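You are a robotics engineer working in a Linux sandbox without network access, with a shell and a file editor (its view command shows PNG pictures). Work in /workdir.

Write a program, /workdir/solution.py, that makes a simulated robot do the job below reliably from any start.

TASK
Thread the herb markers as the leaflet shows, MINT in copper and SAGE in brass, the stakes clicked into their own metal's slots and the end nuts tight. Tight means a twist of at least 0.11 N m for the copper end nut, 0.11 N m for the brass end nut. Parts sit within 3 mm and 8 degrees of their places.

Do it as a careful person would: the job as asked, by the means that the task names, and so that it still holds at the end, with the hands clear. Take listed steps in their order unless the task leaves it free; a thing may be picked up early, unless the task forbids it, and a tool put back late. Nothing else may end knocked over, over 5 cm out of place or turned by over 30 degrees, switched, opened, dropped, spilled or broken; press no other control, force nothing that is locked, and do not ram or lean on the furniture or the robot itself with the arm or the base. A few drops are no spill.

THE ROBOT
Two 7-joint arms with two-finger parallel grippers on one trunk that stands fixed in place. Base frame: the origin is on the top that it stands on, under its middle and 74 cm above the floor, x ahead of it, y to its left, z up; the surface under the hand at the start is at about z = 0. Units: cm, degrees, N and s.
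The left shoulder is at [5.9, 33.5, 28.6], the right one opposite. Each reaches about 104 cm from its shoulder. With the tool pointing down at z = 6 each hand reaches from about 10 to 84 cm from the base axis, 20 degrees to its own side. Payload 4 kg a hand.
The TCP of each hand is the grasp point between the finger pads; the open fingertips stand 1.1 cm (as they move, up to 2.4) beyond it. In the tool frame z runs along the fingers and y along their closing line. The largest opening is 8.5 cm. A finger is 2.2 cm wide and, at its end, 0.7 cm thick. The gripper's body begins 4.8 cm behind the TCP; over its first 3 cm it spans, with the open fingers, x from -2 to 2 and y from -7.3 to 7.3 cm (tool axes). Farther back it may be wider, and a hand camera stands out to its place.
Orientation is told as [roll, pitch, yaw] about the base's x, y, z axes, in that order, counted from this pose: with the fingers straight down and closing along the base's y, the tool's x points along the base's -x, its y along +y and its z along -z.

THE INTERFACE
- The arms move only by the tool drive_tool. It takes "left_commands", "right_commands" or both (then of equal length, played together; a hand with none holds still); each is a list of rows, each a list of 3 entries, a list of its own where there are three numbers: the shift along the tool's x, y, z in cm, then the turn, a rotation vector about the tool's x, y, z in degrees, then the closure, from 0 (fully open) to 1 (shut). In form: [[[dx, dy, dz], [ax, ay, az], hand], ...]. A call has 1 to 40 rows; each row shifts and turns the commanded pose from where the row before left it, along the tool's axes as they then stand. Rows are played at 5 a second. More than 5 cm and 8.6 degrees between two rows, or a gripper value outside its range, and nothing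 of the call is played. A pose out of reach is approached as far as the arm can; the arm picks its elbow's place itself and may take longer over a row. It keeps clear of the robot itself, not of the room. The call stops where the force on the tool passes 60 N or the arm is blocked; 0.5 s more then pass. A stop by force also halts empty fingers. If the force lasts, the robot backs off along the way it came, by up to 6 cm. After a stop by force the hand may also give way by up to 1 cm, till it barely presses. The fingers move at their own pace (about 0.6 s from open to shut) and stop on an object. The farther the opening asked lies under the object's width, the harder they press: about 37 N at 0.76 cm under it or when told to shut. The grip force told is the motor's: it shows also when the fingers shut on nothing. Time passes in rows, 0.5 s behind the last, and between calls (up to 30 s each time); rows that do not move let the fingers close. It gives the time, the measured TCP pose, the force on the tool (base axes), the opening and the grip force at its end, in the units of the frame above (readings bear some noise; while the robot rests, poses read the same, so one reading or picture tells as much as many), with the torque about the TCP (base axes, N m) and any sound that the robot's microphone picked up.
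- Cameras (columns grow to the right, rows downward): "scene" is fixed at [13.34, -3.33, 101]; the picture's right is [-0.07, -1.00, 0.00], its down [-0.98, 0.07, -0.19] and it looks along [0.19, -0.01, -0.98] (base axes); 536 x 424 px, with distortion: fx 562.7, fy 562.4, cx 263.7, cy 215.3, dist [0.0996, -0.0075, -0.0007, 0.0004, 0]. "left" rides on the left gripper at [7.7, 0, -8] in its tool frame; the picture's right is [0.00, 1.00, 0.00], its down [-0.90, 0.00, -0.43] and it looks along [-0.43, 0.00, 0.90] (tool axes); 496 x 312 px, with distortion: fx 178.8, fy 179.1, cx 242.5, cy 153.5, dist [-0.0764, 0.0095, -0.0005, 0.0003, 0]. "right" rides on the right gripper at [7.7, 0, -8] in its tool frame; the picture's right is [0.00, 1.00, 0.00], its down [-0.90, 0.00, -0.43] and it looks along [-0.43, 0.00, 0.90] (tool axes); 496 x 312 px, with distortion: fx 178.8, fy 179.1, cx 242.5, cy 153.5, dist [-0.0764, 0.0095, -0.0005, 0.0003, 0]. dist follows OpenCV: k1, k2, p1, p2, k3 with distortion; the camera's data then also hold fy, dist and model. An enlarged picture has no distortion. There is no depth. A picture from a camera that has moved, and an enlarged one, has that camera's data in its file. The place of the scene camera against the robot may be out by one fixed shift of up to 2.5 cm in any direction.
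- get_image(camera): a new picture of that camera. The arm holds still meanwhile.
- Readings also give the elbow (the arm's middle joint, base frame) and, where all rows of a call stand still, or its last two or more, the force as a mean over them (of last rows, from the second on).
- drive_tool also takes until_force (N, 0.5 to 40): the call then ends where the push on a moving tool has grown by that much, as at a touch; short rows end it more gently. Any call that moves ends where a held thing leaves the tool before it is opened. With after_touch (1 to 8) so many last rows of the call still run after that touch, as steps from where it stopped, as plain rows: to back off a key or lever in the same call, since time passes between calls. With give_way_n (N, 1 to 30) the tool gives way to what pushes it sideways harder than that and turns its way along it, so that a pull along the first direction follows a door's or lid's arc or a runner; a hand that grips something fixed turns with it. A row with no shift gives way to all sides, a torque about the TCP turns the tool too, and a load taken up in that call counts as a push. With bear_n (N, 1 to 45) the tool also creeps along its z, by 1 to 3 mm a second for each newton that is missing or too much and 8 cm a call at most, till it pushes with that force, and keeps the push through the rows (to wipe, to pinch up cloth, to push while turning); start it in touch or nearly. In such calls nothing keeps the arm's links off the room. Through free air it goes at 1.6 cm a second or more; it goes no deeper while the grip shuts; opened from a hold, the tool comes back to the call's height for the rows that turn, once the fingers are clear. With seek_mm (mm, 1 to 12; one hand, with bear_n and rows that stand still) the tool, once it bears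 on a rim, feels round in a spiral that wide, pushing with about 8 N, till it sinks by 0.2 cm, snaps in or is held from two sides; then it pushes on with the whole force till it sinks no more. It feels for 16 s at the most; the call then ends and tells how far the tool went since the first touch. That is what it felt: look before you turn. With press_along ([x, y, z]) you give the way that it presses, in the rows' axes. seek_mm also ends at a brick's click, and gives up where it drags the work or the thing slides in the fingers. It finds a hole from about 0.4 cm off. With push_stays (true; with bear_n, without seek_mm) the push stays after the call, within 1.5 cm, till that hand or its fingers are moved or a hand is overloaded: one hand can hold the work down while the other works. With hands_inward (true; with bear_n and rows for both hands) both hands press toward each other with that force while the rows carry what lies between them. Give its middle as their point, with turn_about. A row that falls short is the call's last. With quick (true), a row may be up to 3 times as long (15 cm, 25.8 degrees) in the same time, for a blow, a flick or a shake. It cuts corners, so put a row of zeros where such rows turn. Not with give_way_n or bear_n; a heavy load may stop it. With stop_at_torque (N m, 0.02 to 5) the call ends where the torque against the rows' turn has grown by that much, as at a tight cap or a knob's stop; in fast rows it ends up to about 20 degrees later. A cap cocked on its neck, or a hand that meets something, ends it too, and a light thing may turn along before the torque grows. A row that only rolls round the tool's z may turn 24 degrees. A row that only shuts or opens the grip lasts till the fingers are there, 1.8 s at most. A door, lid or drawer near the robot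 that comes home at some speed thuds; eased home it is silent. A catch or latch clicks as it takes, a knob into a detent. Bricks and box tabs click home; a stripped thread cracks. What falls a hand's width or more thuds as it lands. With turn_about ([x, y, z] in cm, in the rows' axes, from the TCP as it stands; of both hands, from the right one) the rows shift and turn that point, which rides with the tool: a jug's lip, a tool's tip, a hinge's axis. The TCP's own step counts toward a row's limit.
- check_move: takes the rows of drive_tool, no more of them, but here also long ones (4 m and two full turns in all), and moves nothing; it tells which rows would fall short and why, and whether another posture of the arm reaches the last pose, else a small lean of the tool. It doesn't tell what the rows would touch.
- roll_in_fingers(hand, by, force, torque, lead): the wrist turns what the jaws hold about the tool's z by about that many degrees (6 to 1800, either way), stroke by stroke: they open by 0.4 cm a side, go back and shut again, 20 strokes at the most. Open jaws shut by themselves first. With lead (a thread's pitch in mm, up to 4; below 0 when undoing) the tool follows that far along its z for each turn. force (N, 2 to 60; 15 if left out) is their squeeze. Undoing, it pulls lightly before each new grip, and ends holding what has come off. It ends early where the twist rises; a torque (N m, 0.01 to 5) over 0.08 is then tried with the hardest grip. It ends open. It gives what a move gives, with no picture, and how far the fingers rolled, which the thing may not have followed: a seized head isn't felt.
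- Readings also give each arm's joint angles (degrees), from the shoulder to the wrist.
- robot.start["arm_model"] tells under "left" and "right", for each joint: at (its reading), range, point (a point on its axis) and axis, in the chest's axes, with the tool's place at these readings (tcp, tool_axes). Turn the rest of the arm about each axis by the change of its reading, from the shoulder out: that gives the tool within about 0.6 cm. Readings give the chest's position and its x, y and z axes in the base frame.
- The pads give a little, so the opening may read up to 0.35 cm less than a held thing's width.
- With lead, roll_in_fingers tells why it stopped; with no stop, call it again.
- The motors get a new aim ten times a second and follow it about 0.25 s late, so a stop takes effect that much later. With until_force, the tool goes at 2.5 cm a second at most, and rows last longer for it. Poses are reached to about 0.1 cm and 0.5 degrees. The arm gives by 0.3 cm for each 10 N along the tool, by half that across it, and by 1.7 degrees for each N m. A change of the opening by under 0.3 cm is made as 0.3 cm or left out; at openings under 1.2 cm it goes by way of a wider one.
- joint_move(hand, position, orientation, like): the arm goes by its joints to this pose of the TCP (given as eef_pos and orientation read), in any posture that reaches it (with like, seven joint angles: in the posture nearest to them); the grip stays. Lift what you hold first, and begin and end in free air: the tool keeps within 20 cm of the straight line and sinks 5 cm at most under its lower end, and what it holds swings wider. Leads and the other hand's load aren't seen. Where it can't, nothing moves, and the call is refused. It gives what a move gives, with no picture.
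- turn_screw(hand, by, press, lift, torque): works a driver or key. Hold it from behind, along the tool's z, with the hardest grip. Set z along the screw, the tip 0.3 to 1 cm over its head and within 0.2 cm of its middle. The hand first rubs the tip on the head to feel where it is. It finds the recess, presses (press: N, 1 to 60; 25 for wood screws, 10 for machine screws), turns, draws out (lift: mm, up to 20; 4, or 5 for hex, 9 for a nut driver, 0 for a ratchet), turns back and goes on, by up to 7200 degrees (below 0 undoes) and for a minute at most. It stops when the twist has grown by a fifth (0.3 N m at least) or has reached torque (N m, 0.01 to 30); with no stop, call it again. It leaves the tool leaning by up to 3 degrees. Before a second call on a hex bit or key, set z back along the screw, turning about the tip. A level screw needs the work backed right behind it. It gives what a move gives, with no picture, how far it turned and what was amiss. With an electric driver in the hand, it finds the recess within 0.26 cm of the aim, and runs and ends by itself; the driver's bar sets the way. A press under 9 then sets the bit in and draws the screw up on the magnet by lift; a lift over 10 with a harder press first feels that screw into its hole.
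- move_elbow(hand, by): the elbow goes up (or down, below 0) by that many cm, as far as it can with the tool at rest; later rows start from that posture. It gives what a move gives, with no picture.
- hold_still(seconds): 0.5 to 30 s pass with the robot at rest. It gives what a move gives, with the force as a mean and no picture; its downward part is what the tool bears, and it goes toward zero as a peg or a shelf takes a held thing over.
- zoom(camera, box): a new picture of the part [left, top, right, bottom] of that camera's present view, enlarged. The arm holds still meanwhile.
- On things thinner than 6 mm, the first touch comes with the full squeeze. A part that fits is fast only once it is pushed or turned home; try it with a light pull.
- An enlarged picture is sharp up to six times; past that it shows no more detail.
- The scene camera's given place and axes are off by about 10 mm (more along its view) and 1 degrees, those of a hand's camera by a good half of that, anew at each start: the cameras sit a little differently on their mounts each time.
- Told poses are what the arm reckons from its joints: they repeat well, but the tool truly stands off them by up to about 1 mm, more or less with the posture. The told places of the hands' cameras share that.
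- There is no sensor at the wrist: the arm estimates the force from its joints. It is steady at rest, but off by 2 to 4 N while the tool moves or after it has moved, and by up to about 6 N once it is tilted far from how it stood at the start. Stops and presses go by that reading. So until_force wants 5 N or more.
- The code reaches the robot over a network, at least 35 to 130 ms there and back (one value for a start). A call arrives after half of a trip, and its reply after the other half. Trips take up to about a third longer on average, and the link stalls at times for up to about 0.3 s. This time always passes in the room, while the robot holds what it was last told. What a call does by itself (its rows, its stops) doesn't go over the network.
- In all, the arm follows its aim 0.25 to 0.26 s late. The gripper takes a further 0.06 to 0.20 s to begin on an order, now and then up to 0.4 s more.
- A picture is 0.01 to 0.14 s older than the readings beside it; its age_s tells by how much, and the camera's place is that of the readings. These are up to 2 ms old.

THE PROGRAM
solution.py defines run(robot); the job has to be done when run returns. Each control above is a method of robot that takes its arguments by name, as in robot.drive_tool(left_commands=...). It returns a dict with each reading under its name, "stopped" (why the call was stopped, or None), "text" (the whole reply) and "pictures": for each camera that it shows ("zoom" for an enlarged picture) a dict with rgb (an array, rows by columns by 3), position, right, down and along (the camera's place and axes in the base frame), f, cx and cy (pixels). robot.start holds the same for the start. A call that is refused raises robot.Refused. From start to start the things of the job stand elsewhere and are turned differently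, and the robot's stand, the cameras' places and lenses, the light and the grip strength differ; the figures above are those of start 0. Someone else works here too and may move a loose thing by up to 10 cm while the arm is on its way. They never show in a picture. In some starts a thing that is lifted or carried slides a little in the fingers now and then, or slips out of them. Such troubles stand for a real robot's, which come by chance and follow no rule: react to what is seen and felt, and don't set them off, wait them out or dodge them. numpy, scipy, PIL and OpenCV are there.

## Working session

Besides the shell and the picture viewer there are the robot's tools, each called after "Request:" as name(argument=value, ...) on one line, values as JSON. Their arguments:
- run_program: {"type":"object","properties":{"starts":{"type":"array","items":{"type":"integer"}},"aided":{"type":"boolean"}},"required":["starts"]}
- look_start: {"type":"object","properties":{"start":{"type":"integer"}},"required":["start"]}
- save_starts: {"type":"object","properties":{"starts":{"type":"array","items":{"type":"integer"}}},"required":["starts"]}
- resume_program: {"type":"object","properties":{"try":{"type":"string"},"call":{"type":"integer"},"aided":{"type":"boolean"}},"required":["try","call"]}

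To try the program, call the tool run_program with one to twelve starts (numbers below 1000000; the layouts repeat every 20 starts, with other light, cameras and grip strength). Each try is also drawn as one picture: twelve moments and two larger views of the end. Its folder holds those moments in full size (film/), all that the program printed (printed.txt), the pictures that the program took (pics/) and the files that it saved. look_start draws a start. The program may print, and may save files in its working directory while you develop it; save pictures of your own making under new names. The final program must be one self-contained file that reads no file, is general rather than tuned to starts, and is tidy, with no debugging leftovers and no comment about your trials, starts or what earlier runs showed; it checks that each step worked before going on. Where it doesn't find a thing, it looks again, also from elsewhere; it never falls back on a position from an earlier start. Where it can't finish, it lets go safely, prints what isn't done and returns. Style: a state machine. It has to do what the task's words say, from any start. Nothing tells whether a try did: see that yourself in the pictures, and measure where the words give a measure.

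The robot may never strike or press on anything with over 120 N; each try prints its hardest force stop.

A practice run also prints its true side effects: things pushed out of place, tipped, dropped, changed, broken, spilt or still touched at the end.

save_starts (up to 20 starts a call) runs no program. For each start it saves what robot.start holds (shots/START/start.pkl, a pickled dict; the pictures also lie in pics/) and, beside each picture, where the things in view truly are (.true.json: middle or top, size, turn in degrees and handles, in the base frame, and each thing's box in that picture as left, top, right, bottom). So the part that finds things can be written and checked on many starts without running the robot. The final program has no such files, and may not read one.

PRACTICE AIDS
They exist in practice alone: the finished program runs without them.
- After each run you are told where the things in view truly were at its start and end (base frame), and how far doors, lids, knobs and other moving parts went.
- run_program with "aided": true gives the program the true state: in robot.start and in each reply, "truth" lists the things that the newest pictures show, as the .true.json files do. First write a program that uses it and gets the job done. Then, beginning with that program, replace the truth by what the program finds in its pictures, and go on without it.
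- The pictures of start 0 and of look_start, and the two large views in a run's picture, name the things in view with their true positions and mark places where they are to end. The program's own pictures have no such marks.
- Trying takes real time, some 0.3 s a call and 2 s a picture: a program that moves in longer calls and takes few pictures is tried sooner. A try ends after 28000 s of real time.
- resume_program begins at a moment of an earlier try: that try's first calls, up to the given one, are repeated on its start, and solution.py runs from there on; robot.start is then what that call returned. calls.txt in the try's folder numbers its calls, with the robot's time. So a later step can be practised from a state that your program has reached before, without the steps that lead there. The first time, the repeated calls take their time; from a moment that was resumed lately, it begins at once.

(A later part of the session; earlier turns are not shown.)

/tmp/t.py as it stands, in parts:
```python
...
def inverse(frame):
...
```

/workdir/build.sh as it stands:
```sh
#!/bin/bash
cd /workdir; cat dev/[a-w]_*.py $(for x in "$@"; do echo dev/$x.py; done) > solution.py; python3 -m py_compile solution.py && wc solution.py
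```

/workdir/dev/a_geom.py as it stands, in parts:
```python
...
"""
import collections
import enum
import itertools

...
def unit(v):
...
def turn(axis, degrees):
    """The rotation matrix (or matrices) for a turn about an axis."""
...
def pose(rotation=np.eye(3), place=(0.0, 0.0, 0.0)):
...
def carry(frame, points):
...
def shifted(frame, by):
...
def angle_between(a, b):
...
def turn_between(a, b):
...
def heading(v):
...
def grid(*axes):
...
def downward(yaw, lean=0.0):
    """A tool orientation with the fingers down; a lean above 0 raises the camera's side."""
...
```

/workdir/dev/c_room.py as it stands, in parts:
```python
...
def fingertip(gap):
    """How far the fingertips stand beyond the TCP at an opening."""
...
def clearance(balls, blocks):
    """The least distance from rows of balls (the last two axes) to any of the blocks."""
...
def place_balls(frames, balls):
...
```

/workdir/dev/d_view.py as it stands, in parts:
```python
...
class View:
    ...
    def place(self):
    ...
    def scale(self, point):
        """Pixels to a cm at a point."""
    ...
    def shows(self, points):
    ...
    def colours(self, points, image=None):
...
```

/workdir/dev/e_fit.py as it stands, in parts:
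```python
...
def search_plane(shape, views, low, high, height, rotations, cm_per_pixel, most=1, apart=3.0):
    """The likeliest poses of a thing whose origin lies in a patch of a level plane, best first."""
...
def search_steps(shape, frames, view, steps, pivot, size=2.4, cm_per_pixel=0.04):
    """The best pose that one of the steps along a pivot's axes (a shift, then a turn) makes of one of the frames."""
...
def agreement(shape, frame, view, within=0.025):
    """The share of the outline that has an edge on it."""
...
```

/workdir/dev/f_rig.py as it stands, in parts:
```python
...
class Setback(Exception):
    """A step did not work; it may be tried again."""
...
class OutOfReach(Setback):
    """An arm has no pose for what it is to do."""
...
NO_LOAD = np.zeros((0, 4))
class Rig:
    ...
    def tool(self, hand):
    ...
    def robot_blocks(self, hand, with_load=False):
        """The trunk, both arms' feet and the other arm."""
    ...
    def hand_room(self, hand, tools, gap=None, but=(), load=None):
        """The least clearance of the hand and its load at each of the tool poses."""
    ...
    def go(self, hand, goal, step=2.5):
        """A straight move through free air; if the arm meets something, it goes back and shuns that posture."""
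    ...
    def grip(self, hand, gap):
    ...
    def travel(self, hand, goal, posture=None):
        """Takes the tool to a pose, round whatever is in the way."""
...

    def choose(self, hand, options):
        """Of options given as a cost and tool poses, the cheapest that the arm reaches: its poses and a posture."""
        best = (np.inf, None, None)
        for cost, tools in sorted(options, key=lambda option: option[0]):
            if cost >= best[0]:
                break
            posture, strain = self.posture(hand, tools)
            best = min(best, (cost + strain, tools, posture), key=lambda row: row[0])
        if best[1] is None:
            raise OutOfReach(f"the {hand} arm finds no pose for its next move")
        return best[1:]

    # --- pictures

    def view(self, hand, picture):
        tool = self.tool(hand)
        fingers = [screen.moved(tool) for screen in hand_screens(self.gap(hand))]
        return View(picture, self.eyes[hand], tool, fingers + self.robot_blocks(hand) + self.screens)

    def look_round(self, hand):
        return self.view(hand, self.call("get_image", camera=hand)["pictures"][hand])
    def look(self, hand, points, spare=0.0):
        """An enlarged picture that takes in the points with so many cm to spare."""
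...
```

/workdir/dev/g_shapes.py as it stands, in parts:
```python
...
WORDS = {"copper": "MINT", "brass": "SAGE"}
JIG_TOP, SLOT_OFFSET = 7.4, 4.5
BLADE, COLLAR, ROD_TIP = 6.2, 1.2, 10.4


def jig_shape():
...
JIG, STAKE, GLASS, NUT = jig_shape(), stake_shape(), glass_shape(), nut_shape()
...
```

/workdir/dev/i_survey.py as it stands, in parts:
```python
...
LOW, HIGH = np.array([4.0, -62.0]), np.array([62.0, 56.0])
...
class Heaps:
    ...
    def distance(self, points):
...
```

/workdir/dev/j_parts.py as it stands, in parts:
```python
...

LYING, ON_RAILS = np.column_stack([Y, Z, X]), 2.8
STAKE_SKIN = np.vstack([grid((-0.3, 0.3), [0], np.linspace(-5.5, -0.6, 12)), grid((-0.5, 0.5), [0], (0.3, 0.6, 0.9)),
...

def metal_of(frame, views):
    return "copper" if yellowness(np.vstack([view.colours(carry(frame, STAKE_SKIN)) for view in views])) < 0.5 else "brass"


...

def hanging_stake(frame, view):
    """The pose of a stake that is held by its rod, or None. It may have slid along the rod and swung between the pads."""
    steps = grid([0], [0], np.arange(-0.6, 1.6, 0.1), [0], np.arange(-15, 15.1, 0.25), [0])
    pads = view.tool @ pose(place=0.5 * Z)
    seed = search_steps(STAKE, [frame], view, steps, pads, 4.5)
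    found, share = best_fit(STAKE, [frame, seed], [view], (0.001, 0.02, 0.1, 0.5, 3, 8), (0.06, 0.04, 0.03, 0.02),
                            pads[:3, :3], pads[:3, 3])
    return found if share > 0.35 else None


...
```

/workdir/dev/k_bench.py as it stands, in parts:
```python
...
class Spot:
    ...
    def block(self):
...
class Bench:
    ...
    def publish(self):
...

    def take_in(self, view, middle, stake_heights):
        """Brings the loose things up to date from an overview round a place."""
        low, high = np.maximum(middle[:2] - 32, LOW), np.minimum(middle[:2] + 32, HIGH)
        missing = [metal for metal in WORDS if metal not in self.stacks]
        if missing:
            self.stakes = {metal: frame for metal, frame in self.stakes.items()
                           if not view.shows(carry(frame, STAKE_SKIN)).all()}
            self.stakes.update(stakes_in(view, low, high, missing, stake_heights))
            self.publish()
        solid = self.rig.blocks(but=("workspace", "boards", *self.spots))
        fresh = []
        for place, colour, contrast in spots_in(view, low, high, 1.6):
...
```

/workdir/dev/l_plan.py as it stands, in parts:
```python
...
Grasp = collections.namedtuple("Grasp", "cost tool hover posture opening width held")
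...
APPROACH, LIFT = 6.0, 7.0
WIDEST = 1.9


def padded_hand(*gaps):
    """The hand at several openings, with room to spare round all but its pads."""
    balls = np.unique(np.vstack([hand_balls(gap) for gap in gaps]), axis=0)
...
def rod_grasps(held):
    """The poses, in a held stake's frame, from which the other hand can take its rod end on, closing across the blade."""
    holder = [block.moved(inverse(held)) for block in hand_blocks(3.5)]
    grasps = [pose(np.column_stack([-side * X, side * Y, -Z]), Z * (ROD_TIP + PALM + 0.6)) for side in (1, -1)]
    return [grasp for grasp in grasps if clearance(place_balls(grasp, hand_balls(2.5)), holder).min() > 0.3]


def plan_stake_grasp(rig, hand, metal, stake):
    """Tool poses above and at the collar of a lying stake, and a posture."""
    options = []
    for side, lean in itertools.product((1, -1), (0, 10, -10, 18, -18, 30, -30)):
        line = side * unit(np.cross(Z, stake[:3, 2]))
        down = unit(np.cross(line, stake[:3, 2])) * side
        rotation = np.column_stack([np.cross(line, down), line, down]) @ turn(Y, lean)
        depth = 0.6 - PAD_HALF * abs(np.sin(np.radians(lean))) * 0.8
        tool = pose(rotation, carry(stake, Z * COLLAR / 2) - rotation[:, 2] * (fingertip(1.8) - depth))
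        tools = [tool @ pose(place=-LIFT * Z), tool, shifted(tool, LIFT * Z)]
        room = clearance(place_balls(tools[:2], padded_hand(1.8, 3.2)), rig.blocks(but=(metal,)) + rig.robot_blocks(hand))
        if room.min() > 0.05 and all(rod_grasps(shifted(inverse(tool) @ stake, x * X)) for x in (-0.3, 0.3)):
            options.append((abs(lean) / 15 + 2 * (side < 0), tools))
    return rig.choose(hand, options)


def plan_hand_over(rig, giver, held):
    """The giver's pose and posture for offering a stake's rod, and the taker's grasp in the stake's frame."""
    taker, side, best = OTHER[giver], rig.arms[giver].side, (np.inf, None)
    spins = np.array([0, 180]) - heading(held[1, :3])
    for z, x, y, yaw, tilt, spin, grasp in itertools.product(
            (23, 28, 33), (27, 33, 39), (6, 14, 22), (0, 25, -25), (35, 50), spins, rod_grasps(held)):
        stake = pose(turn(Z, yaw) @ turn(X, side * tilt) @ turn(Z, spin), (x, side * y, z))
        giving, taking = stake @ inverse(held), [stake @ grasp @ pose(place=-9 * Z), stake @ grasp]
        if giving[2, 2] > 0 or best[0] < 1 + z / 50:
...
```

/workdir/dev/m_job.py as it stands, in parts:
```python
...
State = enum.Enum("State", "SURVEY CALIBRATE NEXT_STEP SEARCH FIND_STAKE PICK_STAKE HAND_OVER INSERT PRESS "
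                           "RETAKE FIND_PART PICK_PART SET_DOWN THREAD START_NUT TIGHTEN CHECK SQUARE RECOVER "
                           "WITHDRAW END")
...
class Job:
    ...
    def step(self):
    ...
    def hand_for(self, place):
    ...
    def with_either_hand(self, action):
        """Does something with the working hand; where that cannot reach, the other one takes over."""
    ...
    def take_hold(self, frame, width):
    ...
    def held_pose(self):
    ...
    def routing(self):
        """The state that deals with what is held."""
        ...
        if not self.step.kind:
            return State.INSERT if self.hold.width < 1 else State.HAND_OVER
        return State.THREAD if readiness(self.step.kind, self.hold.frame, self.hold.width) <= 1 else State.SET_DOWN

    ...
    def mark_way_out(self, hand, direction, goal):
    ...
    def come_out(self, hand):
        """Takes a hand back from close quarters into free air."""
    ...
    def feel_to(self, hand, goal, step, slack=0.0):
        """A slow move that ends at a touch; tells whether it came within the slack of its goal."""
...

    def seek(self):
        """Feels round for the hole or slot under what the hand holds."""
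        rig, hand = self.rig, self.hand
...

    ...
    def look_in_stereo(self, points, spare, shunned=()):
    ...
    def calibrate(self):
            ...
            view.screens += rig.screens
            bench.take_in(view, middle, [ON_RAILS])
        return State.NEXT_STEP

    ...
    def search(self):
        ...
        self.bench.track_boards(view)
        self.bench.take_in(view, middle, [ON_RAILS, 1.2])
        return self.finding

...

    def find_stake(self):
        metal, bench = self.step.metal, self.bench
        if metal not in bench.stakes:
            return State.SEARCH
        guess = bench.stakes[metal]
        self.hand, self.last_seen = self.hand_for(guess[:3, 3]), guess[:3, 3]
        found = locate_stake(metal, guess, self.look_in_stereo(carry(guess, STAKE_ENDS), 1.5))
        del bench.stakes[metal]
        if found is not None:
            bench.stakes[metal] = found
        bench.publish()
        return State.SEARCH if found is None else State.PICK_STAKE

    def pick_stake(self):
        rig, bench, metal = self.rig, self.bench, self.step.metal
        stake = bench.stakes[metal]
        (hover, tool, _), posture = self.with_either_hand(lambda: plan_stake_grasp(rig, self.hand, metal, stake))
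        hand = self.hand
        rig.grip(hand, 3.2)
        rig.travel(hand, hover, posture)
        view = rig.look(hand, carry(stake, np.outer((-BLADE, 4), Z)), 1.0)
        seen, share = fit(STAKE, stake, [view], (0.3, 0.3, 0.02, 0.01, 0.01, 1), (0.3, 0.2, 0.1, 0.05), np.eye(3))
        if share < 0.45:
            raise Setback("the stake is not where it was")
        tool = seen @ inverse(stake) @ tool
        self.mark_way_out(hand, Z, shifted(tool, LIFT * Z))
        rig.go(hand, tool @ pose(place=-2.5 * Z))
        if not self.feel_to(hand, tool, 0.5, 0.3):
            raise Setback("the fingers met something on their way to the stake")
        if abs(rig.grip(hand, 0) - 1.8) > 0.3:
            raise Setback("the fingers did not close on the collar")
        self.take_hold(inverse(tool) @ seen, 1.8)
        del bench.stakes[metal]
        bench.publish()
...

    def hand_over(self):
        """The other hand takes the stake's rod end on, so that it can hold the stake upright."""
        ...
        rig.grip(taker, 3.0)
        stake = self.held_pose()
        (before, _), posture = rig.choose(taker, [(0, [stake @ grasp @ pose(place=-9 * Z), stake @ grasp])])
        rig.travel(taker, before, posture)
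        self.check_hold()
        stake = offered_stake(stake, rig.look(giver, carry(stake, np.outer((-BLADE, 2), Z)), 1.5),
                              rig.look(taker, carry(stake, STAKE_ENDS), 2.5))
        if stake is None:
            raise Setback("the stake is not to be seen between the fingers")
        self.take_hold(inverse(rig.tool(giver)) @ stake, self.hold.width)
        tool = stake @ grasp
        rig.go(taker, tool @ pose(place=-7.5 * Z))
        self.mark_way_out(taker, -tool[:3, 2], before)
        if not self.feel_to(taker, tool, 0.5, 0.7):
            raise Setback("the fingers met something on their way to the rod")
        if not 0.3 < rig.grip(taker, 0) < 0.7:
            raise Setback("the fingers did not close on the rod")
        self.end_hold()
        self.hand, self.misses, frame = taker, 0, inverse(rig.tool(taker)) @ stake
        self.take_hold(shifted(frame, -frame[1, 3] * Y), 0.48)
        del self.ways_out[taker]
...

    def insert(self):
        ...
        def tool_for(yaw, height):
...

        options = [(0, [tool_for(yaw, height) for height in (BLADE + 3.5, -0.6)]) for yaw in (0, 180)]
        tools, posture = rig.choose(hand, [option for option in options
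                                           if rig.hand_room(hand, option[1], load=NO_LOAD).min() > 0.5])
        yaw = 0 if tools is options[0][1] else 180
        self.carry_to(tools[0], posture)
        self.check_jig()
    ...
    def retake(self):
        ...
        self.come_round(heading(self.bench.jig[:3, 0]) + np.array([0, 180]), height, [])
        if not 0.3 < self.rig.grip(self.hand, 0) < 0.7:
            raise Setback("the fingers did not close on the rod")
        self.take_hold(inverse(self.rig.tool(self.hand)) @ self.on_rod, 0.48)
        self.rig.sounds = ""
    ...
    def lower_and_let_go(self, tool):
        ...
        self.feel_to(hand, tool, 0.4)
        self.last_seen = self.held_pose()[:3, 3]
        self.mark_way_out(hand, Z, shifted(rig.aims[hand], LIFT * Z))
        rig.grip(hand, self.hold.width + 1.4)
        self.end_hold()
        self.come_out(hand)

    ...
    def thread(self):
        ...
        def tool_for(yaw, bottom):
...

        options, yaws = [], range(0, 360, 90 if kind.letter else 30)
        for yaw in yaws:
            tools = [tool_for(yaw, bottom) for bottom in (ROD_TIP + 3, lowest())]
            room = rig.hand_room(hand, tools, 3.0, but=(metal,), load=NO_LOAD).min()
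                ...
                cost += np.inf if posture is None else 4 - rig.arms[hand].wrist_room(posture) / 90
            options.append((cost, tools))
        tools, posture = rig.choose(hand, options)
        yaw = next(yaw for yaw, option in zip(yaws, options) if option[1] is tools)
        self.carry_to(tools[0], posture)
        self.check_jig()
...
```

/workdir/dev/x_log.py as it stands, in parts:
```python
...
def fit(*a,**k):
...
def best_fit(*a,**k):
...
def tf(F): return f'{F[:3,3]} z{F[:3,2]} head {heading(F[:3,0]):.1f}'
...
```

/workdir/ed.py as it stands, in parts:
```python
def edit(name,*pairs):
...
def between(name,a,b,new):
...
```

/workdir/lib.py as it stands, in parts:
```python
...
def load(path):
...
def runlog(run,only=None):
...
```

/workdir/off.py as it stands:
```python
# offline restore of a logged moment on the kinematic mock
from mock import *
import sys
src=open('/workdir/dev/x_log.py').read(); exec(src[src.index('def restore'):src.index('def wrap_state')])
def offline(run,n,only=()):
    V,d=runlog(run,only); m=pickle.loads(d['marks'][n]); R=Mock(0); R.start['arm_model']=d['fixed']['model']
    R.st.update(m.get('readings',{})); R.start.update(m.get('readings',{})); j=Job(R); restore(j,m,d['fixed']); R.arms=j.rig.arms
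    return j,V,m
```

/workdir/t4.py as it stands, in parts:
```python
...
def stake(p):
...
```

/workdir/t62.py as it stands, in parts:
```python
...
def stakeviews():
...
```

View /workdir/v/m.png

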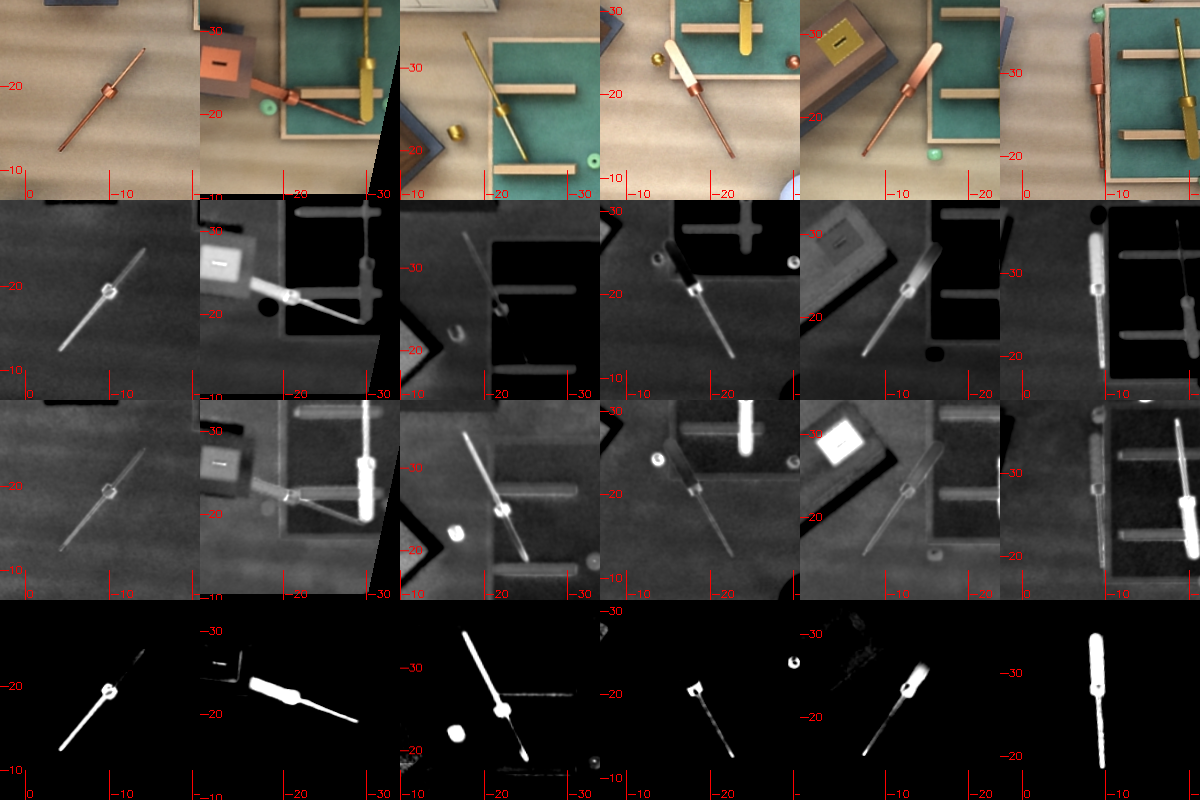

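```bash
cd /workdir && cat > t64.py <<'E'
from t62 import *
import copy,sys
def in_metal(view, metal, point):
    red, green, blue = np.moveaxis(np.log(view.smooth + 6), -1, 0)
    brush = np.ones((int(2.6 * view.scale(point)),) * 2, np.uint8)
    ruddy, golden = (cv2.morphologyEx(np.maximum(warmth, max(np.median(warmth), wood)), cv2.MORPH_TOPHAT, brush)
                     for warmth, wood in ((red - green, 0.13), (green - blue, 0.2)))
    own = ruddy - 0.4 * golden if metal == "copper" else golden - 0.7 * ruddy
    out = copy.copy(view)
    out.rgb = out.smooth = np.dstack([255 * np.clip((own - 0.04) / 0.12, 0, 1)] * 3)
    return out
def cover(F,m):
    P=carry(F,np.outer(np.linspace(-5.8,10,33),Z))[:,None]+np.outer((-.2,0,.2),unit(np.cross(F[:3,2],Z)))
    return float((m.colours(P)[...,0]*m.shows(P)).max(axis=1).mean()/255)
if __name__=='__main__':
  T=[];Fs=[]; ims=[]; part=int(sys.argv[1])
  for i,(r,n,v,mid,ts) in enumerate(stakeviews()):
    if i%2!=part: continue
    low,high=np.maximum(mid[:2]-32,LOW),np.minimum(mid[:2]+32,HIGH)
    for metal in WORDS:
        t=next((t for t in ts if t['name'].startswith(metal)),None)
        if metal=='brass' and t and t['centre'][2]==2.8 and n%5: continue
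        if t is None: continue
        m=in_metal(v,metal,mid)
        F=search_plane(STAKE,[v,m],low,high,1.8,np.vstack([turn(Z,np.arange(0,360,3))@LYING@turn(Z,s) for s in (0,75)]),0.17)[0]
        F,sh=fit(STAKE,F,[v,m],(0.5,0.5,0.5,0.01,0.01,3),(0.3,0.2),np.eye(3))
        vis=t is not None and v.shows(np.array(t['centre'])+grid((-6,0,6),(-6,0,6),[0])).mean()
        e=np.inf if t is None else np.linalg.norm((carry(F,2.1*Z)-t['centre'])[:2])
        (T if e<1.6 else Fs).append((round(cover(F,m),2),round(sh,2),r[-2:],n,metal[0],round(float(vis),1),round(float(e),1)))
  pickle.dump((T,Fs),open(f'data/t64_{part}.pkl','wb'))
E
export OMP_NUM_THREADS=1; (python3 t64.py 0 & python3 t64.py 1; wait); python3 -c "
import pickle
a,b=[pickle.load(open(f'/workdir/data/t64_{k}.pkl','rb')) for k in (0,1)]; T,Fs=a[0]+b[0],a[1]+b[1]
print(len(T),'true lowest',sorted(T)[:10]); print(len(Fs),'false highest',sorted(Fs)[::-1][:8]); print('missed though visible',[f for f in Fs if f[5]>.95])"
```

```text
82 true lowest [(0.58, 0.48, '65', 61, 'c', 0.9, 0.7), (0.58, 0.69, '63', 54, 'c', 1.0, 0.1), (0.61, 0.68, '63', 63, 'c', 1.0, 0.2), (0.68, 0.5, '68', 128, 'c', 1.0, 0.3), (0.7, 0.59, '66', 114, 'c', 0.4, 0.0), (0.74, 0.72, '60', 100, 'b', 0.7, 0.5), (0.78, 0.75, '63', 61, 'c', 1.0, 0.0), (0.81, 0.68, '64', 92, 'c', 1.0, 0.1), (0.83, 0.59, '60', 111, 'c', 1.0, 0.3), (0.85, 0.59, '60', 66, 'c', 0.7, 0.7)]
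49 false highest [(0.82, 0.47, '68', 146, 'c', 0.4, 3.4), (0.62, 0.37, '63', 99, 'c', 0.7, 3.2), (0.42, 0.38, '66', 129, 'c', 0.4, 10.0), (0.29, 0.42, '65', 105, 'c', 0.0, 61.5), (0.26, 0.37, '66', 135, 'c', 0.2, 46.8), (0.24, 0.31, '68', 154, 'c', 0.0, 63.9), (0.23, 0.32, '64', 127, 'c', 0.0, 69.4), (0.22, 0.58, '67', 157, 'b', 0.2, 14.9)]
missed though visible []
```

```bash
cd /workdir && cat ed.py && head -20 dev/a_geom.py && cat > e6.py <<'E'
from ed import *
between('j_parts','def metal_of(frame, views):','def hanging_stake(',
'''def in_metal(view, metal, point):
    """The same view, showing only what is thin and has the colour of a metal."""
    red, green, blue = np.moveaxis(np.log(view.smooth + 6), -1, 0)
    brush = np.ones((int(2.6 * view.scale(point)),) * 2, np.uint8)
    ruddy, golden = (cv2.morphologyEx(np.maximum(warmth, max(np.median(warmth), wood)), cv2.MORPH_TOPHAT, brush)
                     for warmth, wood in ((red - green, 0.13), (green - blue, 0.2)))
    own = ruddy - 0.4 * golden if metal == "copper" else golden - 0.7 * ruddy
    tinted = copy.copy(view)
    tinted.rgb = tinted.smooth = np.dstack([255 * np.clip((own - 0.04) / 0.12, 0, 1)] * 3)
    return tinted


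def metal_share(frame, tinted):
    """How much of a lying stake's length has the metal's colour."""
    points = carry(frame, STAKE_LINE)[:, None] + np.outer((-0.2, 0, 0.2), unit(np.cross(frame[:3, 2], Z)))
    return float((tinted.colours(points)[..., 0] * tinted.shows(points)).max(axis=1).mean() / 255)


def lying(yaws, slopes):
    """Rotations of a lying stake, with its blade flat or on edge."""
    return [turn(Z, yaw) @ turn(Y, slope) @ np.column_stack([Y, Z, X]) @ turn(Z, spin)
            for yaw, slope, spin in itertools.product(yaws, slopes, (0, 75))]


def stake_in(view, metal, low, high, height):
    """The rough pose of a stake that lies in an overview, or None."""
    tinted = in_metal(view, metal, np.append((low + high) / 2, height))
    seed = search_plane(STAKE, [view, tinted], low, high, height, lying(range(0, 360, 3), [0]), 0.17)[0]
    frame = fit(STAKE, seed, [view, tinted], (0.5, 0.5, 0.5, 0.01, 0.01, 3), (0.3, 0.2), np.eye(3))[0]
    return frame if metal_share(frame, tinted) > 0.5 else None


def rolled(frame, views):
    """A stake's pose with the blade rolled as the views show it, and the share of its outline that fits."""
    found = [fit(STAKE, frame @ pose(turn(Z, spin)), views, (0.1, 0.1, 0.1, 1, 1, 10), (0.1, 0.06, 0.04))
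             for spin in range(-80, 81, 20)]
    return max(found, key=lambda pair: pair[1] - 0.02 * (turn_between(pair[0], frame) > 10))


def locate_stake(metal, guess, views):
    """The exact pose of a lying stake from close views, or None."""
    middle, tinted = guess[:2, 3], [in_metal(view, metal, guess[:3, 3]) for view in views]
    rotations = lying(heading(guess[:3, 2]) + grid((0, 180), np.arange(-6, 7, 2)).sum(axis=1), range(-14, 15, 7))
    seeds = [seed for height in (0.9, 1.8, ON_RAILS)
             for seed in search_plane(STAKE, views + tinted, middle - 12, middle + 12, height, rotations, 0.13, 2)]
    frame = best_fit(STAKE, seeds, views + tinted, (0.5, 1, 0.5, 6, 3, 15), (0.3, 0.2, 0.1, 0.06))[0]
    frame, share = rolled(frame, views)
    return frame if share > 0.4 and max(metal_share(frame, view) for view in tinted) > 0.5 else None


def offered_stake(frame, giver_view, taker_view):
    """The pose of a stake that is held by its collar, as both hands' cameras see it, or None."""
    collar, axes, views = carry(frame, Z * COLLAR / 2), giver_view.tool[:3, :3], [giver_view, taker_view]
    shifts = np.arange(-0.8, 0.81, 0.1)
    steps = grid(shifts, [0], shifts, [0], np.arange(-20, 20.1, 0.5), [0])
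    seed = search_steps(STAKE, [frame], taker_view, steps, pose(axes, collar), 8.0, 0.06)
    found = best_fit(STAKE, [frame, seed], views, (0.3, 0.3, 0.3, 4, 4, 4), (0.2, 0.1, 0.06, 0.04), about=collar)[0]
    found, share = rolled(found, views)
    return found if share > 0.35 else None


''')
between('j_parts','LYING, ON_RAILS =','def in_metal','''ON_RAILS = 2.8
STAKE_ENDS = np.outer((-BLADE, ROD_TIP), Z)
STAKE_LINE = np.linspace(STAKE_ENDS[0] + 0.4 * Z, STAKE_ENDS[1] - 0.4 * Z, 33)


''')
edit('a_geom','import collections\n','import collections\nimport copy\n')
E
python3 e6.py; grep -n "STAKE_SKIN\|metal_of\|lying_stakes\|stakes_in\|LYING\b" dev/[a-w]_*.py
```

```text
def edit(name,*pairs):
    p=f'/workdir/dev/{name}.py'; s=open(p).read()
    for a,b in zip(pairs[::2],pairs[1::2]):
        assert s.count(a)==1,(name,s.count(a),a[:80]); s=s.replace(a,b)
    open(p,'w').write(s)
def between(name,a,b,new):
    p=f'/workdir/dev/{name}.py'; s=open(p).read(); i=s.index(a); j=s.index(b,i) if b else len(s)
    open(p,'w').write(s[:i]+new+s[j:])
"""Threads the herb markers: MINT on the copper stake, SAGE on the brass one.

Lengths are in cm, angles in degrees and forces in N. Poses are 4 x 4 matrices.
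"""
import collections
import enum
import itertools

import cv2
import numpy as np
from numpy.linalg import inv as inverse
from scipy import ndimage, optimize
from scipy.sparse.csgraph import dijkstra
from scipy.spatial.transform import Rotation

X, Y, Z = np.eye(3)
HANDS = ("left", "right")
OTHER = {"left": "right", "right": "left"}


dev/k_bench.py:125:                           if not view.shows(carry(frame, STAKE_SKIN)).all()}
dev/k_bench.py:126:            self.stakes.update(stakes_in(view, low, high, missing, stake_heights))
```

```bash
cd /workdir && cat > e7.py <<'E'
from ed import *
between('k_bench','    def take_in(self','        solid = self.rig.blocks',
'''    def note_stake(self, metal, frame):
        """Takes down where a loose stake lies; with no pose, its place is not known any more."""
        self.stakes.pop(metal, None)
        if frame is not None:
            self.stakes[metal] = frame
        self.publish()

    def take_in(self, view, middle, stake_height):
        """Brings the loose things up to date from an overview round a place."""
        low, high = np.maximum(middle[:2] - 32, LOW), np.minimum(middle[:2] + 32, HIGH)
        for metal in (metal for metal in WORDS if metal not in self.stacks):
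            known, found = self.stakes.get(metal), stake_in(view, metal, low, high, stake_height)
            if known is None:
                self.note_stake(metal, found)
            elif found is None:
                self.note_stake(metal, None if view.shows(carry(known, STAKE_LINE)).all() else known)
            elif np.abs(carry(found, STAKE_ENDS) - carry(known, STAKE_ENDS)).max() > 2:
                self.note_stake(metal, found)
''')
between('f_rig','    def choose(self','    # --- pictures',
'''    def choose(self, hand, options):
        """Of options given as a cost, tool poses and notes, the cheapest within reach: its poses, a posture, its notes."""
        best = (np.inf, None)
        for cost, tools, *notes in sorted(options, key=lambda option: option[0]):
            if cost >= best[0]:
                break
            posture, strain = self.posture(hand, tools)
            best = min(best, (cost + strain, tools, posture, *notes), key=lambda row: row[0])
        if best[1] is None:
            raise OutOfReach(f"the {hand} arm finds no pose for its next move")
        return best[1:]

''')
between('l_plan','def plan_stake_grasp(','def plan_hand_over(',
'''def plan_stake_grasp(rig, hand, metal, stake):
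    """The grasp of a lying stake: by its collar or, where that is hemmed in, by its rod so as to move it."""
    axis, options = stake[:3, 2], []
    blocks = [block for block in rig.blocks(but=(metal,)) + rig.robot_blocks(hand) if block.distance(stake[:3, 3]) < 45]
    for (along, width, bother), spare in itertools.product(STAKE_GRIPS, (1.4, 0.8)):
        costs, tools = [], []
        for side, roll, lean, depth in itertools.product((1, -1), (0, 12, -12, 24, -24), STAKE_LEANS, (0.6, 0.35, 0.18)):
            line, sunk = side * turn(axis, roll) @ unit(np.cross(Z, axis)), depth - 0.88 * abs(np.sin(np.radians(lean)))
            rotation = np.column_stack([-side * axis, line, side * np.cross(line, axis)]) @ turn(Y, lean)
            if sunk > -0.15:
                costs.append(bother + abs(lean) / 15 + abs(roll) / 10 + 2 * (side < 0) + 4 * (0.6 - depth) + (spare < 1))
                tools.append(pose(rotation, carry(stake, Z * along) - rotation[:, 2] * (fingertip(width) - sunk)))
        balls = np.concatenate([place_balls(tools, padded_hand(width, width + spare))] + [
            place_balls(tools @ pose(place=-back * Z), padded_hand(width + spare)) for back in (2.5, APPROACH)], axis=1)
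        for cost, tool, room in zip(costs, tools, clearance(balls, blocks)):
            if room > 0.05:
                awkward = not all(rod_grasps(shifted(inverse(tool) @ stake, x * X)) for x in (-0.3, 0.3))
                options.append((cost + 6 * awkward + 5 * max(0.25 - room, 0),
                                [tool @ pose(place=-APPROACH * Z), tool, shifted(tool, LIFT * Z)], width, spare))
    (hover, tool, _), posture, width, spare = rig.choose(hand, options)
    return Grasp(0, tool, hover, posture, width + spare, width, inverse(tool) @ stake)


''')
edit('l_plan','WIDEST = 1.9\n','''WIDEST = 1.9
STAKE_LEANS = (0, 10, -10, 18, -18, 30, -30, 45, -45)
STAKE_GRIPS = ((COLLAR / 2, COLLAR_WIDTH, 0), (COLLAR + 0.1, COLLAR_WIDTH, 2), (-0.1, COLLAR_WIDTH, 2),
               (2.8, ROD_WIDTH, 4), (4.5, ROD_WIDTH, 5), (6.5, ROD_WIDTH, 6))
''','''    """The poses, in a held stake's frame, from which the other hand can take its rod end on, closing across the blade."""
''','''    """The poses, in a held stake's frame, from which the other hand can take its rod end on, closing across the blade."""
    if inverse(held)[2, 3] > COLLAR + 1:
        return []
''')
edit('g_shapes','BLADE, COLLAR, ROD_TIP = 6.2, 1.2, 10.4\n','BLADE, COLLAR, ROD_TIP = 6.2, 1.2, 10.4\nCOLLAR_WIDTH, ROD_WIDTH = 1.8, 0.48\n')
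E
python3 e7.py; python3 - <<'E'
import sys; sys.path.insert(0,'/workdir')
from lib import *
ax=X; line=unit(np.cross(Z,ax)); 
for side in (1,-1):
    l=side*line; down=unit(np.cross(l,ax))*side; print(np.column_stack([np.cross(l,down),l,down]), -side*ax)
E
```

```text
[[-1.  0.  0.]
 [ 0.  1.  0.]
 [ 0.  0. -1.]] [-1. -0. -0.]
[[ 1. -0. -0.]
 [ 0. -1. -0.]
 [ 0. -0. -1.]] [1. 0. 0.]
```

```bash
cd /workdir && cat > e8.py <<'E'
from ed import *
edit('l_plan','    if inverse(held)[2, 3] > COLLAR + 1:\n','    if carry(inverse(held), 2 * Z)[2] > COLLAR + 0.9:\n')
between('m_job','    def find_stake(self):','    def hand_over(self):',
'''    def find_stake(self):
        metal, bench = self.step.metal, self.bench
        if metal not in bench.stakes:
            return State.SEARCH
        guess = bench.stakes[metal]
        self.hand, self.last_seen = self.hand_for(guess[:3, 3]), guess[:3, 3]
        crosswise = [pose(downward(heading(guess[:3, 2]) + yaw)) for yaw in (90, -90)]
        bench.note_stake(metal, locate_stake(metal, guess, self.look_in_stereo(carry(guess, STAKE_ENDS), 2.0, crosswise)))
        return State.PICK_STAKE if metal in bench.stakes else State.SEARCH

    def pick_stake(self):
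        rig, metal = self.rig, self.step.metal
        stake, self.searches = self.bench.stakes[metal], 0
        plan = self.with_either_hand(lambda: plan_stake_grasp(rig, self.hand, metal, stake))
        rig.grip(self.hand, plan.opening)
        rig.travel(self.hand, plan.hover, plan.posture)
        view = rig.look(self.hand, carry(stake, np.outer((-BLADE, 4), Z)), 1.0)
        seen, share = fit(STAKE, stake, [view], (0.3, 0.3, 0.02, 0.01, 0.01, 1), (0.3, 0.2, 0.1, 0.05), np.eye(3))
        if share < 0.4:
            raise Setback("the stake is not where it was")
        self.pick_up(plan, seen @ inverse(stake) @ plan.tool)
        self.bench.note_stake(metal, None)
        self.come_out(self.hand)
        return self.routing()

''')
edit('m_job','''            return State.INSERT if self.hold.width < 1 else State.HAND_OVER
''','''            if angle_between(self.hold.frame[:3, 2], -Z) < 25:
                return State.INSERT
            return State.HAND_OVER if rod_grasps(self.hold.frame) else State.SET_DOWN
''','''    def seek(self):
''','''    def pick_up(self, plan, tool):
        """Comes down on a thing as planned and shuts the fingers on it."""
        rig, hand = self.rig, self.hand
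        self.mark_way_out(hand, Z, shifted(tool, LIFT * Z))
        rig.go(hand, tool @ pose(place=-2.4 * Z))
        if not self.feel_to(hand, tool, 0.5, 0.2):
            raise Setback("the fingers met something on their way down")
        if not min(plan.width, 1.8) - 0.3 < rig.grip(hand, 0) < plan.width + 0.3:
            raise Setback("the fingers did not close on it")
        self.take_hold(plan.held, plan.width)

    def close_on_rod(self, hand):
        if abs(self.rig.grip(hand, 0) - ROD_WIDTH) > 0.2:
            raise Setback("the fingers did not close on the rod")

    def seek(self):
''','''        self.mark_way_out(hand, Z, shifted(tool, LIFT * Z))
        rig.go(hand, tool @ pose(place=-2.4 * Z))
        if not self.feel_to(hand, tool, 0.5, 0.2):
            raise Setback(f"the fingers met something on their way to the {kind.name}")
        if not min(plan.width, 1.8) - 0.3 < rig.grip(hand, 0) < plan.width + 0.3:
            raise Setback(f"the fingers did not close on the {kind.name}")
        self.take_hold(plan.held, plan.width)
''','''        self.pick_up(plan, tool)
''','''        if not 0.3 < rig.grip(taker, 0) < 0.7:
            raise Setback("the fingers did not close on the rod")
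''','''        self.close_on_rod(taker)
''','''        if not 0.3 < self.rig.grip(self.hand, 0) < 0.7:
            raise Setback("the fingers did not close on the rod")
''','''        self.close_on_rod(self.hand)
''','-frame[1, 3] * Y), 0.48)','-frame[1, 3] * Y), ROD_WIDTH)','@ self.on_rod, 0.48)','@ self.on_rod, ROD_WIDTH)',
'''        stake = self.held_pose()
        (before, _), posture = rig.choose(taker, [(0, [stake @ grasp @ pose(place=-9 * Z), stake @ grasp])])
''','''        guess = self.held_pose()
        (before, _), posture = rig.choose(taker, [(0, [guess @ grasp @ pose(place=-9 * Z), guess @ grasp])])
''','''        stake = offered_stake(stake, rig.look(giver, carry(stake, np.outer((-BLADE, 2), Z)), 1.5),
                              rig.look(taker, carry(stake, STAKE_ENDS), 2.5))
''','''        stake = offered_stake(guess, rig.look(giver, carry(guess, np.outer((-BLADE, 2), Z)), 1.5),
                              rig.look(taker, carry(guess, STAKE_ENDS), 2.5))
''','''        self.take_hold(inverse(rig.tool(giver)) @ stake, self.hold.width)
''','''        self.take_hold(inverse(rig.tool(giver)) @ stake, self.hold.width)
        if turn_between(stake, guess) > 25:
            return self.routing()
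''','bench.take_in(view, middle, [ON_RAILS])','bench.take_in(view, middle, ON_RAILS)','self.bench.take_in(view, middle, [ON_RAILS, 1.2])','self.bench.take_in(view, middle, 1.5)',
'''        options = [(0, [tool_for(yaw, height) for height in (BLADE + 3.5, -0.6)]) for yaw in (0, 180)]
        tools, posture = rig.choose(hand, [option for option in options
                                           if rig.hand_room(hand, option[1], load=NO_LOAD).min() > 0.5])
        yaw = 0 if tools is options[0][1] else 180
''','''        options = [(0, [tool_for(yaw, height) for height in (BLADE + 3.5, -0.6)], yaw) for yaw in (0, 180)]
        tools, posture, yaw = rig.choose(hand, [option for option in options
                                                if rig.hand_room(hand, option[1], load=NO_LOAD).min() > 0.5])
''','''        options, yaws = [], range(0, 360, 90 if kind.letter else 30)
        for yaw in yaws:
''','''        options = []
        for yaw in range(0, 360, 90 if kind.letter else 30):
''','''            options.append((cost, tools))
        tools, posture = rig.choose(hand, options)
        yaw = next(yaw for yaw, option in zip(yaws, options) if option[1] is tools)
''','''            options.append((cost, tools, yaw))
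        tools, posture, yaw = rig.choose(hand, options)
''','''        self.last_seen = self.held_pose()[:3, 3]
        self.mark_way_out(hand, Z, shifted(rig.aims[hand], LIFT * Z))
''','''        self.last_seen = self.held_pose()[:3, 3]
        if not self.step.kind:
            self.bench.note_stake(self.step.metal, self.held_pose())
        self.mark_way_out(hand, Z, shifted(rig.aims[hand], LIFT * Z))
''')
E
python3 e8.py; ./build.sh; python3 t30.py; cat > t66.py <<'E'
from off import *
import re,time
part=int(sys.argv[1]); k=0
for p in sorted(glob.glob('/workdir/runs/023_start*')):
    run=p.split('/')[-1]; V,d=runlog(run); done={}
    ns=[n for n,v in V.items() if 'find_stake' in v.log['tag']]
    for a,b in zip(ns[::2],ns[1::2]):
        mk=max(k for k in d['marks'] if k<a); j,_,m=offline(run,mk); metal=j.step.metal
        t=next((t for t in V[b].log['truth'] if t['name'].startswith(metal+' marker')),None)
        if t is None or metal not in j.bench.stakes: continue
        key=tuple(t['centre']); done[key]=done.get(key,0)+1
        if done[key]>(1 if t['centre'][2]==2.8 else 2): continue
        k+=1
        if k%2!=part: continue
        views=[V[a],V[b]]
        for v in views: v.screens+=j.rig.screens
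        c=time.time(); F=locate_stake(metal,j.bench.stakes[metal],views); s=f'{run[-2:]}@{b} {metal[:2]} z{t["centre"][2]} '
        if F is None: print(s,'None'); continue
        e=carry(F,2.1*Z)-t['centre']; s+=f"e{np.linalg.norm(e[:2]):.1f},{e[2]:.1f} t{angle_between(F[:3,2],Z)-t.get('tilt',90):.0f} s{angle_between(F[:3,1],Z):.0f} ag{np.mean([agreement(STAKE,F,v) for v in views]):.2f} base{angle_between(views[0].tool[:3,1],F[:3,2]):.0f} {time.time()-c:.0f}s"
        j.bench.note_stake(metal,F); c=time.time(); j.hand=V[b].hand
        try:
            P=j.with_either_hand(lambda: plan_stake_grasp(j.rig,j.hand,metal,F)); tip=carry(inverse(P.held),fingertip(P.width)*Z)
            s+=f' | {j.hand} tip{np.round(tip,1)} open{P.opening:.1f} tool z{np.round(P.tool[:3,2],1)} hand-over {bool(rod_grasps(P.held))} {time.time()-c:.0f}s'
        except Setback as e: s+=' | NO GRASP'
        print(s,flush=True)
E
export OMP_NUM_THREADS=1; (python3 t66.py 0 > v/a.txt & python3 t66.py 1 > v/b.txt; wait); sort v/a.txt v/b.txt
```

```text
  2397  14629 120727 solution.py
unused globals ['Step', '_', 'pattern', 'run']
60@115 co z0.8 e0.0,0.0 t0 s70 ag0.80 base65 6s | left tip[ 0.6 -0.2  0.6] open3.2 tool z[-0.1 -0.  -1. ] hand-over True 6s
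60@157 br z2.8 e0.0,0.0 t-0 s1 ag0.72 base90 6s | right tip[-0.  -0.6  0.6] open3.2 tool z[ 0. -0. -1.] hand-over True 6s
60@174 br z0.8 e0.0,0.0 t0 s110 ag0.85 base59 6s | right tip[-0.4  0.2  0.7] open3.2 tool z[-0.1 -0.  -1. ] hand-over True 6s
60@204 br z1.6 e0.1,0.1 t-1 s64 ag0.78 base34 6s | right tip[-0.5 -0.3  1.3] open3.2 tool z[-0.  -0.1 -1. ] hand-over True 5s
60@211 br z1.6 e0.1,0.1 t-0 s63 ag0.79 base34 5s | right tip[-0.5 -0.3  1.3] open3.2 tool z[-0.  -0.1 -1. ] hand-over True 3s
60@41 co z2.8 e0.1,-0.0 t0 s3 ag0.77 base45 6s | right tip[-0.  -0.6  0.6] open3.2 tool z[-0.  0. -1.] hand-over True 6s
60@74 co z0.8 e0.1,0.1 t0 s91 ag0.83 base50 6s | right tip[-0.6  0.   0.6] open3.2 tool z[ 0.1 -0.  -1. ] hand-over True 6s
61@41 co z2.8 e0.0,0.0 t1 s1 ag0.73 base90 5s | right tip[ 0.  -0.4  0.5] open3.2 tool z[-0.2  0.  -1. ] hand-over True 3s
61@58 co z1.6 e0.1,0.1 t0 s37 ag0.72 base114 4s | right tip[ 0.   0.1 -0.1] open3.2 tool z[-0.2 -0.4 -0.9] hand-over True 2s
61@65 co z1.6 e0.1,0.2 t-0 s37 ag0.73 base114 4s | right tip[ 0.   0.1 -0.1] open3.2 tool z[-0.2 -0.4 -0.9] hand-over True 3s
62@104 br z2.8 e0.1,0.1 t-0 s0 ag0.72 base43 4s | right tip[-0.  -0.3  0.5] open3.2 tool z[-0.3  0.  -1. ] hand-over True 3s
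62@139 br z2.7  None
62@147 br z2.7  None
62@43 co z2.8 e0.0,-0.1 t-0 s2 ag0.77 base90 4s | right tip[ 0.  -0.3  0.5] open3.2 tool z[-0.3  0.  -1. ] hand-over True 3s
62@60 co z1.8 e0.1,0.0 t0 s12 ag0.73 base136 4s | right tip[-0.2 -0.6  0.6] open3.2 tool z[-0.  -0.3 -1. ] hand-over True 3s
63@41 co z2.8 e0.0,0.0 t-0 s2 ag0.79 base90 4s | right tip[ 0.  -0.6  0.6] open3.2 tool z[ 0. -0. -1.] hand-over True 3s
63@58 co z0.8 e0.0,0.1 t0 s7 ag0.83 base74 4s | right tip[ 0.  -0.   0.6] open3.2 tool z[ 0.  -0.2 -1. ] hand-over True 2s
63@67 co z0.8 e0.1,-0.0 t1 s7 ag0.78 base75 4s | right tip[-0.   0.1  0.6] open3.2 tool z[-0.1 -0.3 -1. ] hand-over True 2s
64@41 co z2.8 e0.1,-0.0 t0 s1 ag0.79 base90 4s | right tip[ 0.  -0.4  0.5] open3.2 tool z[-0.2 -0.  -1. ] hand-over True 6s
64@75 co z2.1 e0.0,0.0 t-0 s14 ag0.76 base156 4s | right tip[-0.  -0.6  0.6] open3.2 tool z[ 0.1 -0.2 -1. ] hand-over True 4s
64@86 co z2.1 e0.0,0.0 t-0 s14 ag0.75 base155 6s | right tip[-0.  -0.3 -0.1] open3.2 tool z[ 0.1 -0.2 -1. ] hand-over True 6s
65@41 co z2.8 e0.1,0.0 t0 s1 ag0.76 base90 6s | right tip[ 0.  -0.4  0.5] open3.2 tool z[-0.2  0.  -1. ] hand-over True 6s
65@58 co z0.8 e0.1,-0.1 t1 s22 ag0.66 base56 7s | right tip[-0.  -0.   2.8] open1.9 tool z[ 0.2 -0.1 -1. ] hand-over False 6s
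65@65 co z0.8 e0.1,0.0 t-0 s22 ag0.69 base56 6s | right tip[-0.  -0.1  2.8] open1.9 tool z[ 0.3 -0.2 -0.9] hand-over False 6s
66@41 co z2.8 e0.1,-0.1 t-0 s0 ag0.72 base45 6s | right tip[ 0.  -0.6  0.6] open3.2 tool z[ 0. -0. -1.] hand-over True 6s
66@72 co z0.8 e0.1,0.0 t-0 s22 ag0.80 base6 6s | NO GRASP
66@80 co z0.8 e0.1,0.1 t-0 s22 ag0.76 base6 6s | NO GRASP
67@122 br z2.8 e0.0,0.1 t0 s1 ag0.72 base90 6s | right tip[-0.  -0.6  0.6] open3.2 tool z[-0. -0. -1.] hand-over True 6s
67@143 br z1.6 e0.1,0.0 t0 s99 ag0.73 base125 6s | right tip[-0.6  0.1  0.6] open3.2 tool z[-0.1  0.  -1. ] hand-over True 5s
67@41 co z2.8 e0.0,0.0 t0 s1 ag0.65 base45 6s | right tip[-0.  -0.6  0.6] open3.2 tool z[-0. -0. -1.] hand-over True 6s
67@76 co z0.8 e0.1,-0.0 t-2 s58 ag0.63 base147 6s | right tip[-0.4 -0.2  0.7] open3.2 tool z[-0.1  0.1 -1. ] hand-over True 6s
68@108 co z0.8 e0.0,0.0 t0 s34 ag0.75 base94 6s | right tip[-0.1 -0.2  0.6] open3.2 tool z[-0.1 -0.2 -1. ] hand-over True 5s
68@118 co z0.8 e0.0,0.1 t0 s34 ag0.77 base94 6s | right tip[-0.  -0.   0.6] open3.2 tool z[-0.1 -0.2 -1. ] hand-over True 5s
68@41 co z2.8 e0.1,0.0 t0 s2 ag0.76 base90 6s | right tip[ 0.  -0.6  0.6] open3.2 tool z[-0.  0. -1.] hand-over True 6s
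68@58 co z0.8 e0.0,0.0 t-0 s28 ag0.74 base168 6s | right tip[-0.1 -0.1  0.6] open3.2 tool z[-0.2 -0.1 -1. ] hand-over True 5s
68@93 co z0.8 e0.1,0.2 t-1 s11 ag0.65 base174 6s | right tip[-0.  -0.   0.6] open3.2 tool z[-0.1 -0.  -1. ] hand-over True 5s
```

```bash
cd /workdir && cat > t67.py <<'E'
from off import *
j,V,m=offline('023_start66',72,only=(72,)); rig=j.rig; stake=j.bench.stakes['copper']; print(tf(stake), 'leaflet foot',carry(j.bench.leaflet[0].frame,(-10,0,-15.3)))
axis=stake[:3,2]; rows=[]
for (along,width,b),spare,side,roll,lean,depth in itertools.product(STAKE_GRIPS[:1]+STAKE_GRIPS[3:4],(.8,),(1,),(0,12,-12,18,-18,24,-24,32,-32),(0,),(.35,.18,0)):
    line=side*turn(axis,roll)@unit(np.cross(Z,axis)); R=np.column_stack([-side*axis,line,side*np.cross(line,axis)])
    T=pose(R,carry(stake,Z*along)-R[:,2]*(fingertip(width)-depth)); B=place_balls(T,padded_hand(width,width+spare))
    r={str(k)[:7]:round(float(clearance(B,v).min()),2) for k,v in rig.things.items() if k!='copper' and clearance(B,v).min()<.6}
    if R[0,2]>0.1: print(along,roll,depth,r)
E
python3 t67.py
```

```text
[45.33 -8.19  0.87] z[ 0.08  1.   -0.05] head 174.4 leaflet foot [46.5  0.5  0. ]
0.6 -12 0.35 {'workspa': 0.05, 'jig': -1.25, 'leaflet': -0.94}
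0.6 -12 0.18 {'workspa': 0.22, 'jig': -1.09, 'leaflet': -0.83}
0.6 -12 0 {'workspa': 0.39, 'jig': -0.92, 'leaflet': -0.71}
0.6 -18 0.35 {'workspa': -0.15, 'jig': -2.0, 'leaflet': -0.81}
0.6 -18 0.18 {'workspa': 0.01, 'jig': -1.84, 'leaflet': -0.68}
0.6 -18 0 {'workspa': 0.19, 'jig': -1.67, 'leaflet': -0.55}
0.6 -24 0.35 {'workspa': -0.33, 'jig': -2.81, 'leaflet': -0.67}
0.6 -24 0.18 {'workspa': -0.18, 'jig': -2.66, 'leaflet': -0.53}
0.6 -24 0 {'workspa': -0.02, 'jig': -2.49, 'leaflet': -0.38}
0.6 -32 0.35 {'workspa': -0.57, 'jig': -3.95, 'leaflet': -0.45}
0.6 -32 0.18 {'workspa': -0.42, 'jig': -3.84, 'leaflet': -0.3}
0.6 -32 0 {'workspa': -0.27, 'jig': -3.69, 'leaflet': -0.14}
2.8 -12 0.35 {'workspa': 0.04, 'jig': -1.3, 'leaflet': -0.68}
2.8 -12 0.18 {'workspa': 0.21, 'jig': -1.14, 'leaflet': -0.57}
2.8 -12 0 {'workspa': 0.38, 'jig': -0.98, 'leaflet': -0.45}
2.8 -18 0.35 {'workspa': -0.09, 'jig': -2.05, 'leaflet': -0.61}
2.8 -18 0.18 {'workspa': 0.07, 'jig': -1.89, 'leaflet': -0.48}
2.8 -18 0 {'workspa': 0.24, 'jig': -1.72, 'leaflet': -0.35}
2.8 -24 0.35 {'workspa': -0.21, 'jig': -2.84, 'leaflet': -0.52}
2.8 -24 0.18 {'workspa': -0.06, 'jig': -2.68, 'leaflet': -0.38}
2.8 -24 0 {'workspa': 0.11, 'jig': -2.52, 'leaflet': -0.24}
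2.8 -32 0.35 {'workspa': -0.36, 'jig': -3.9, 'leaflet': -0.38}
2.8 -32 0.18 {'workspa': -0.22, 'jig': -3.84, 'leaflet': -0.23}
2.8 -32 0 {'workspa': -0.06, 'jig': -3.69, 'leaflet': -0.07}
```

```bash
cd /workdir && ./build.sh x_log x_drop x_ds
```

```text
  2527  15319 130096 solution.py
```

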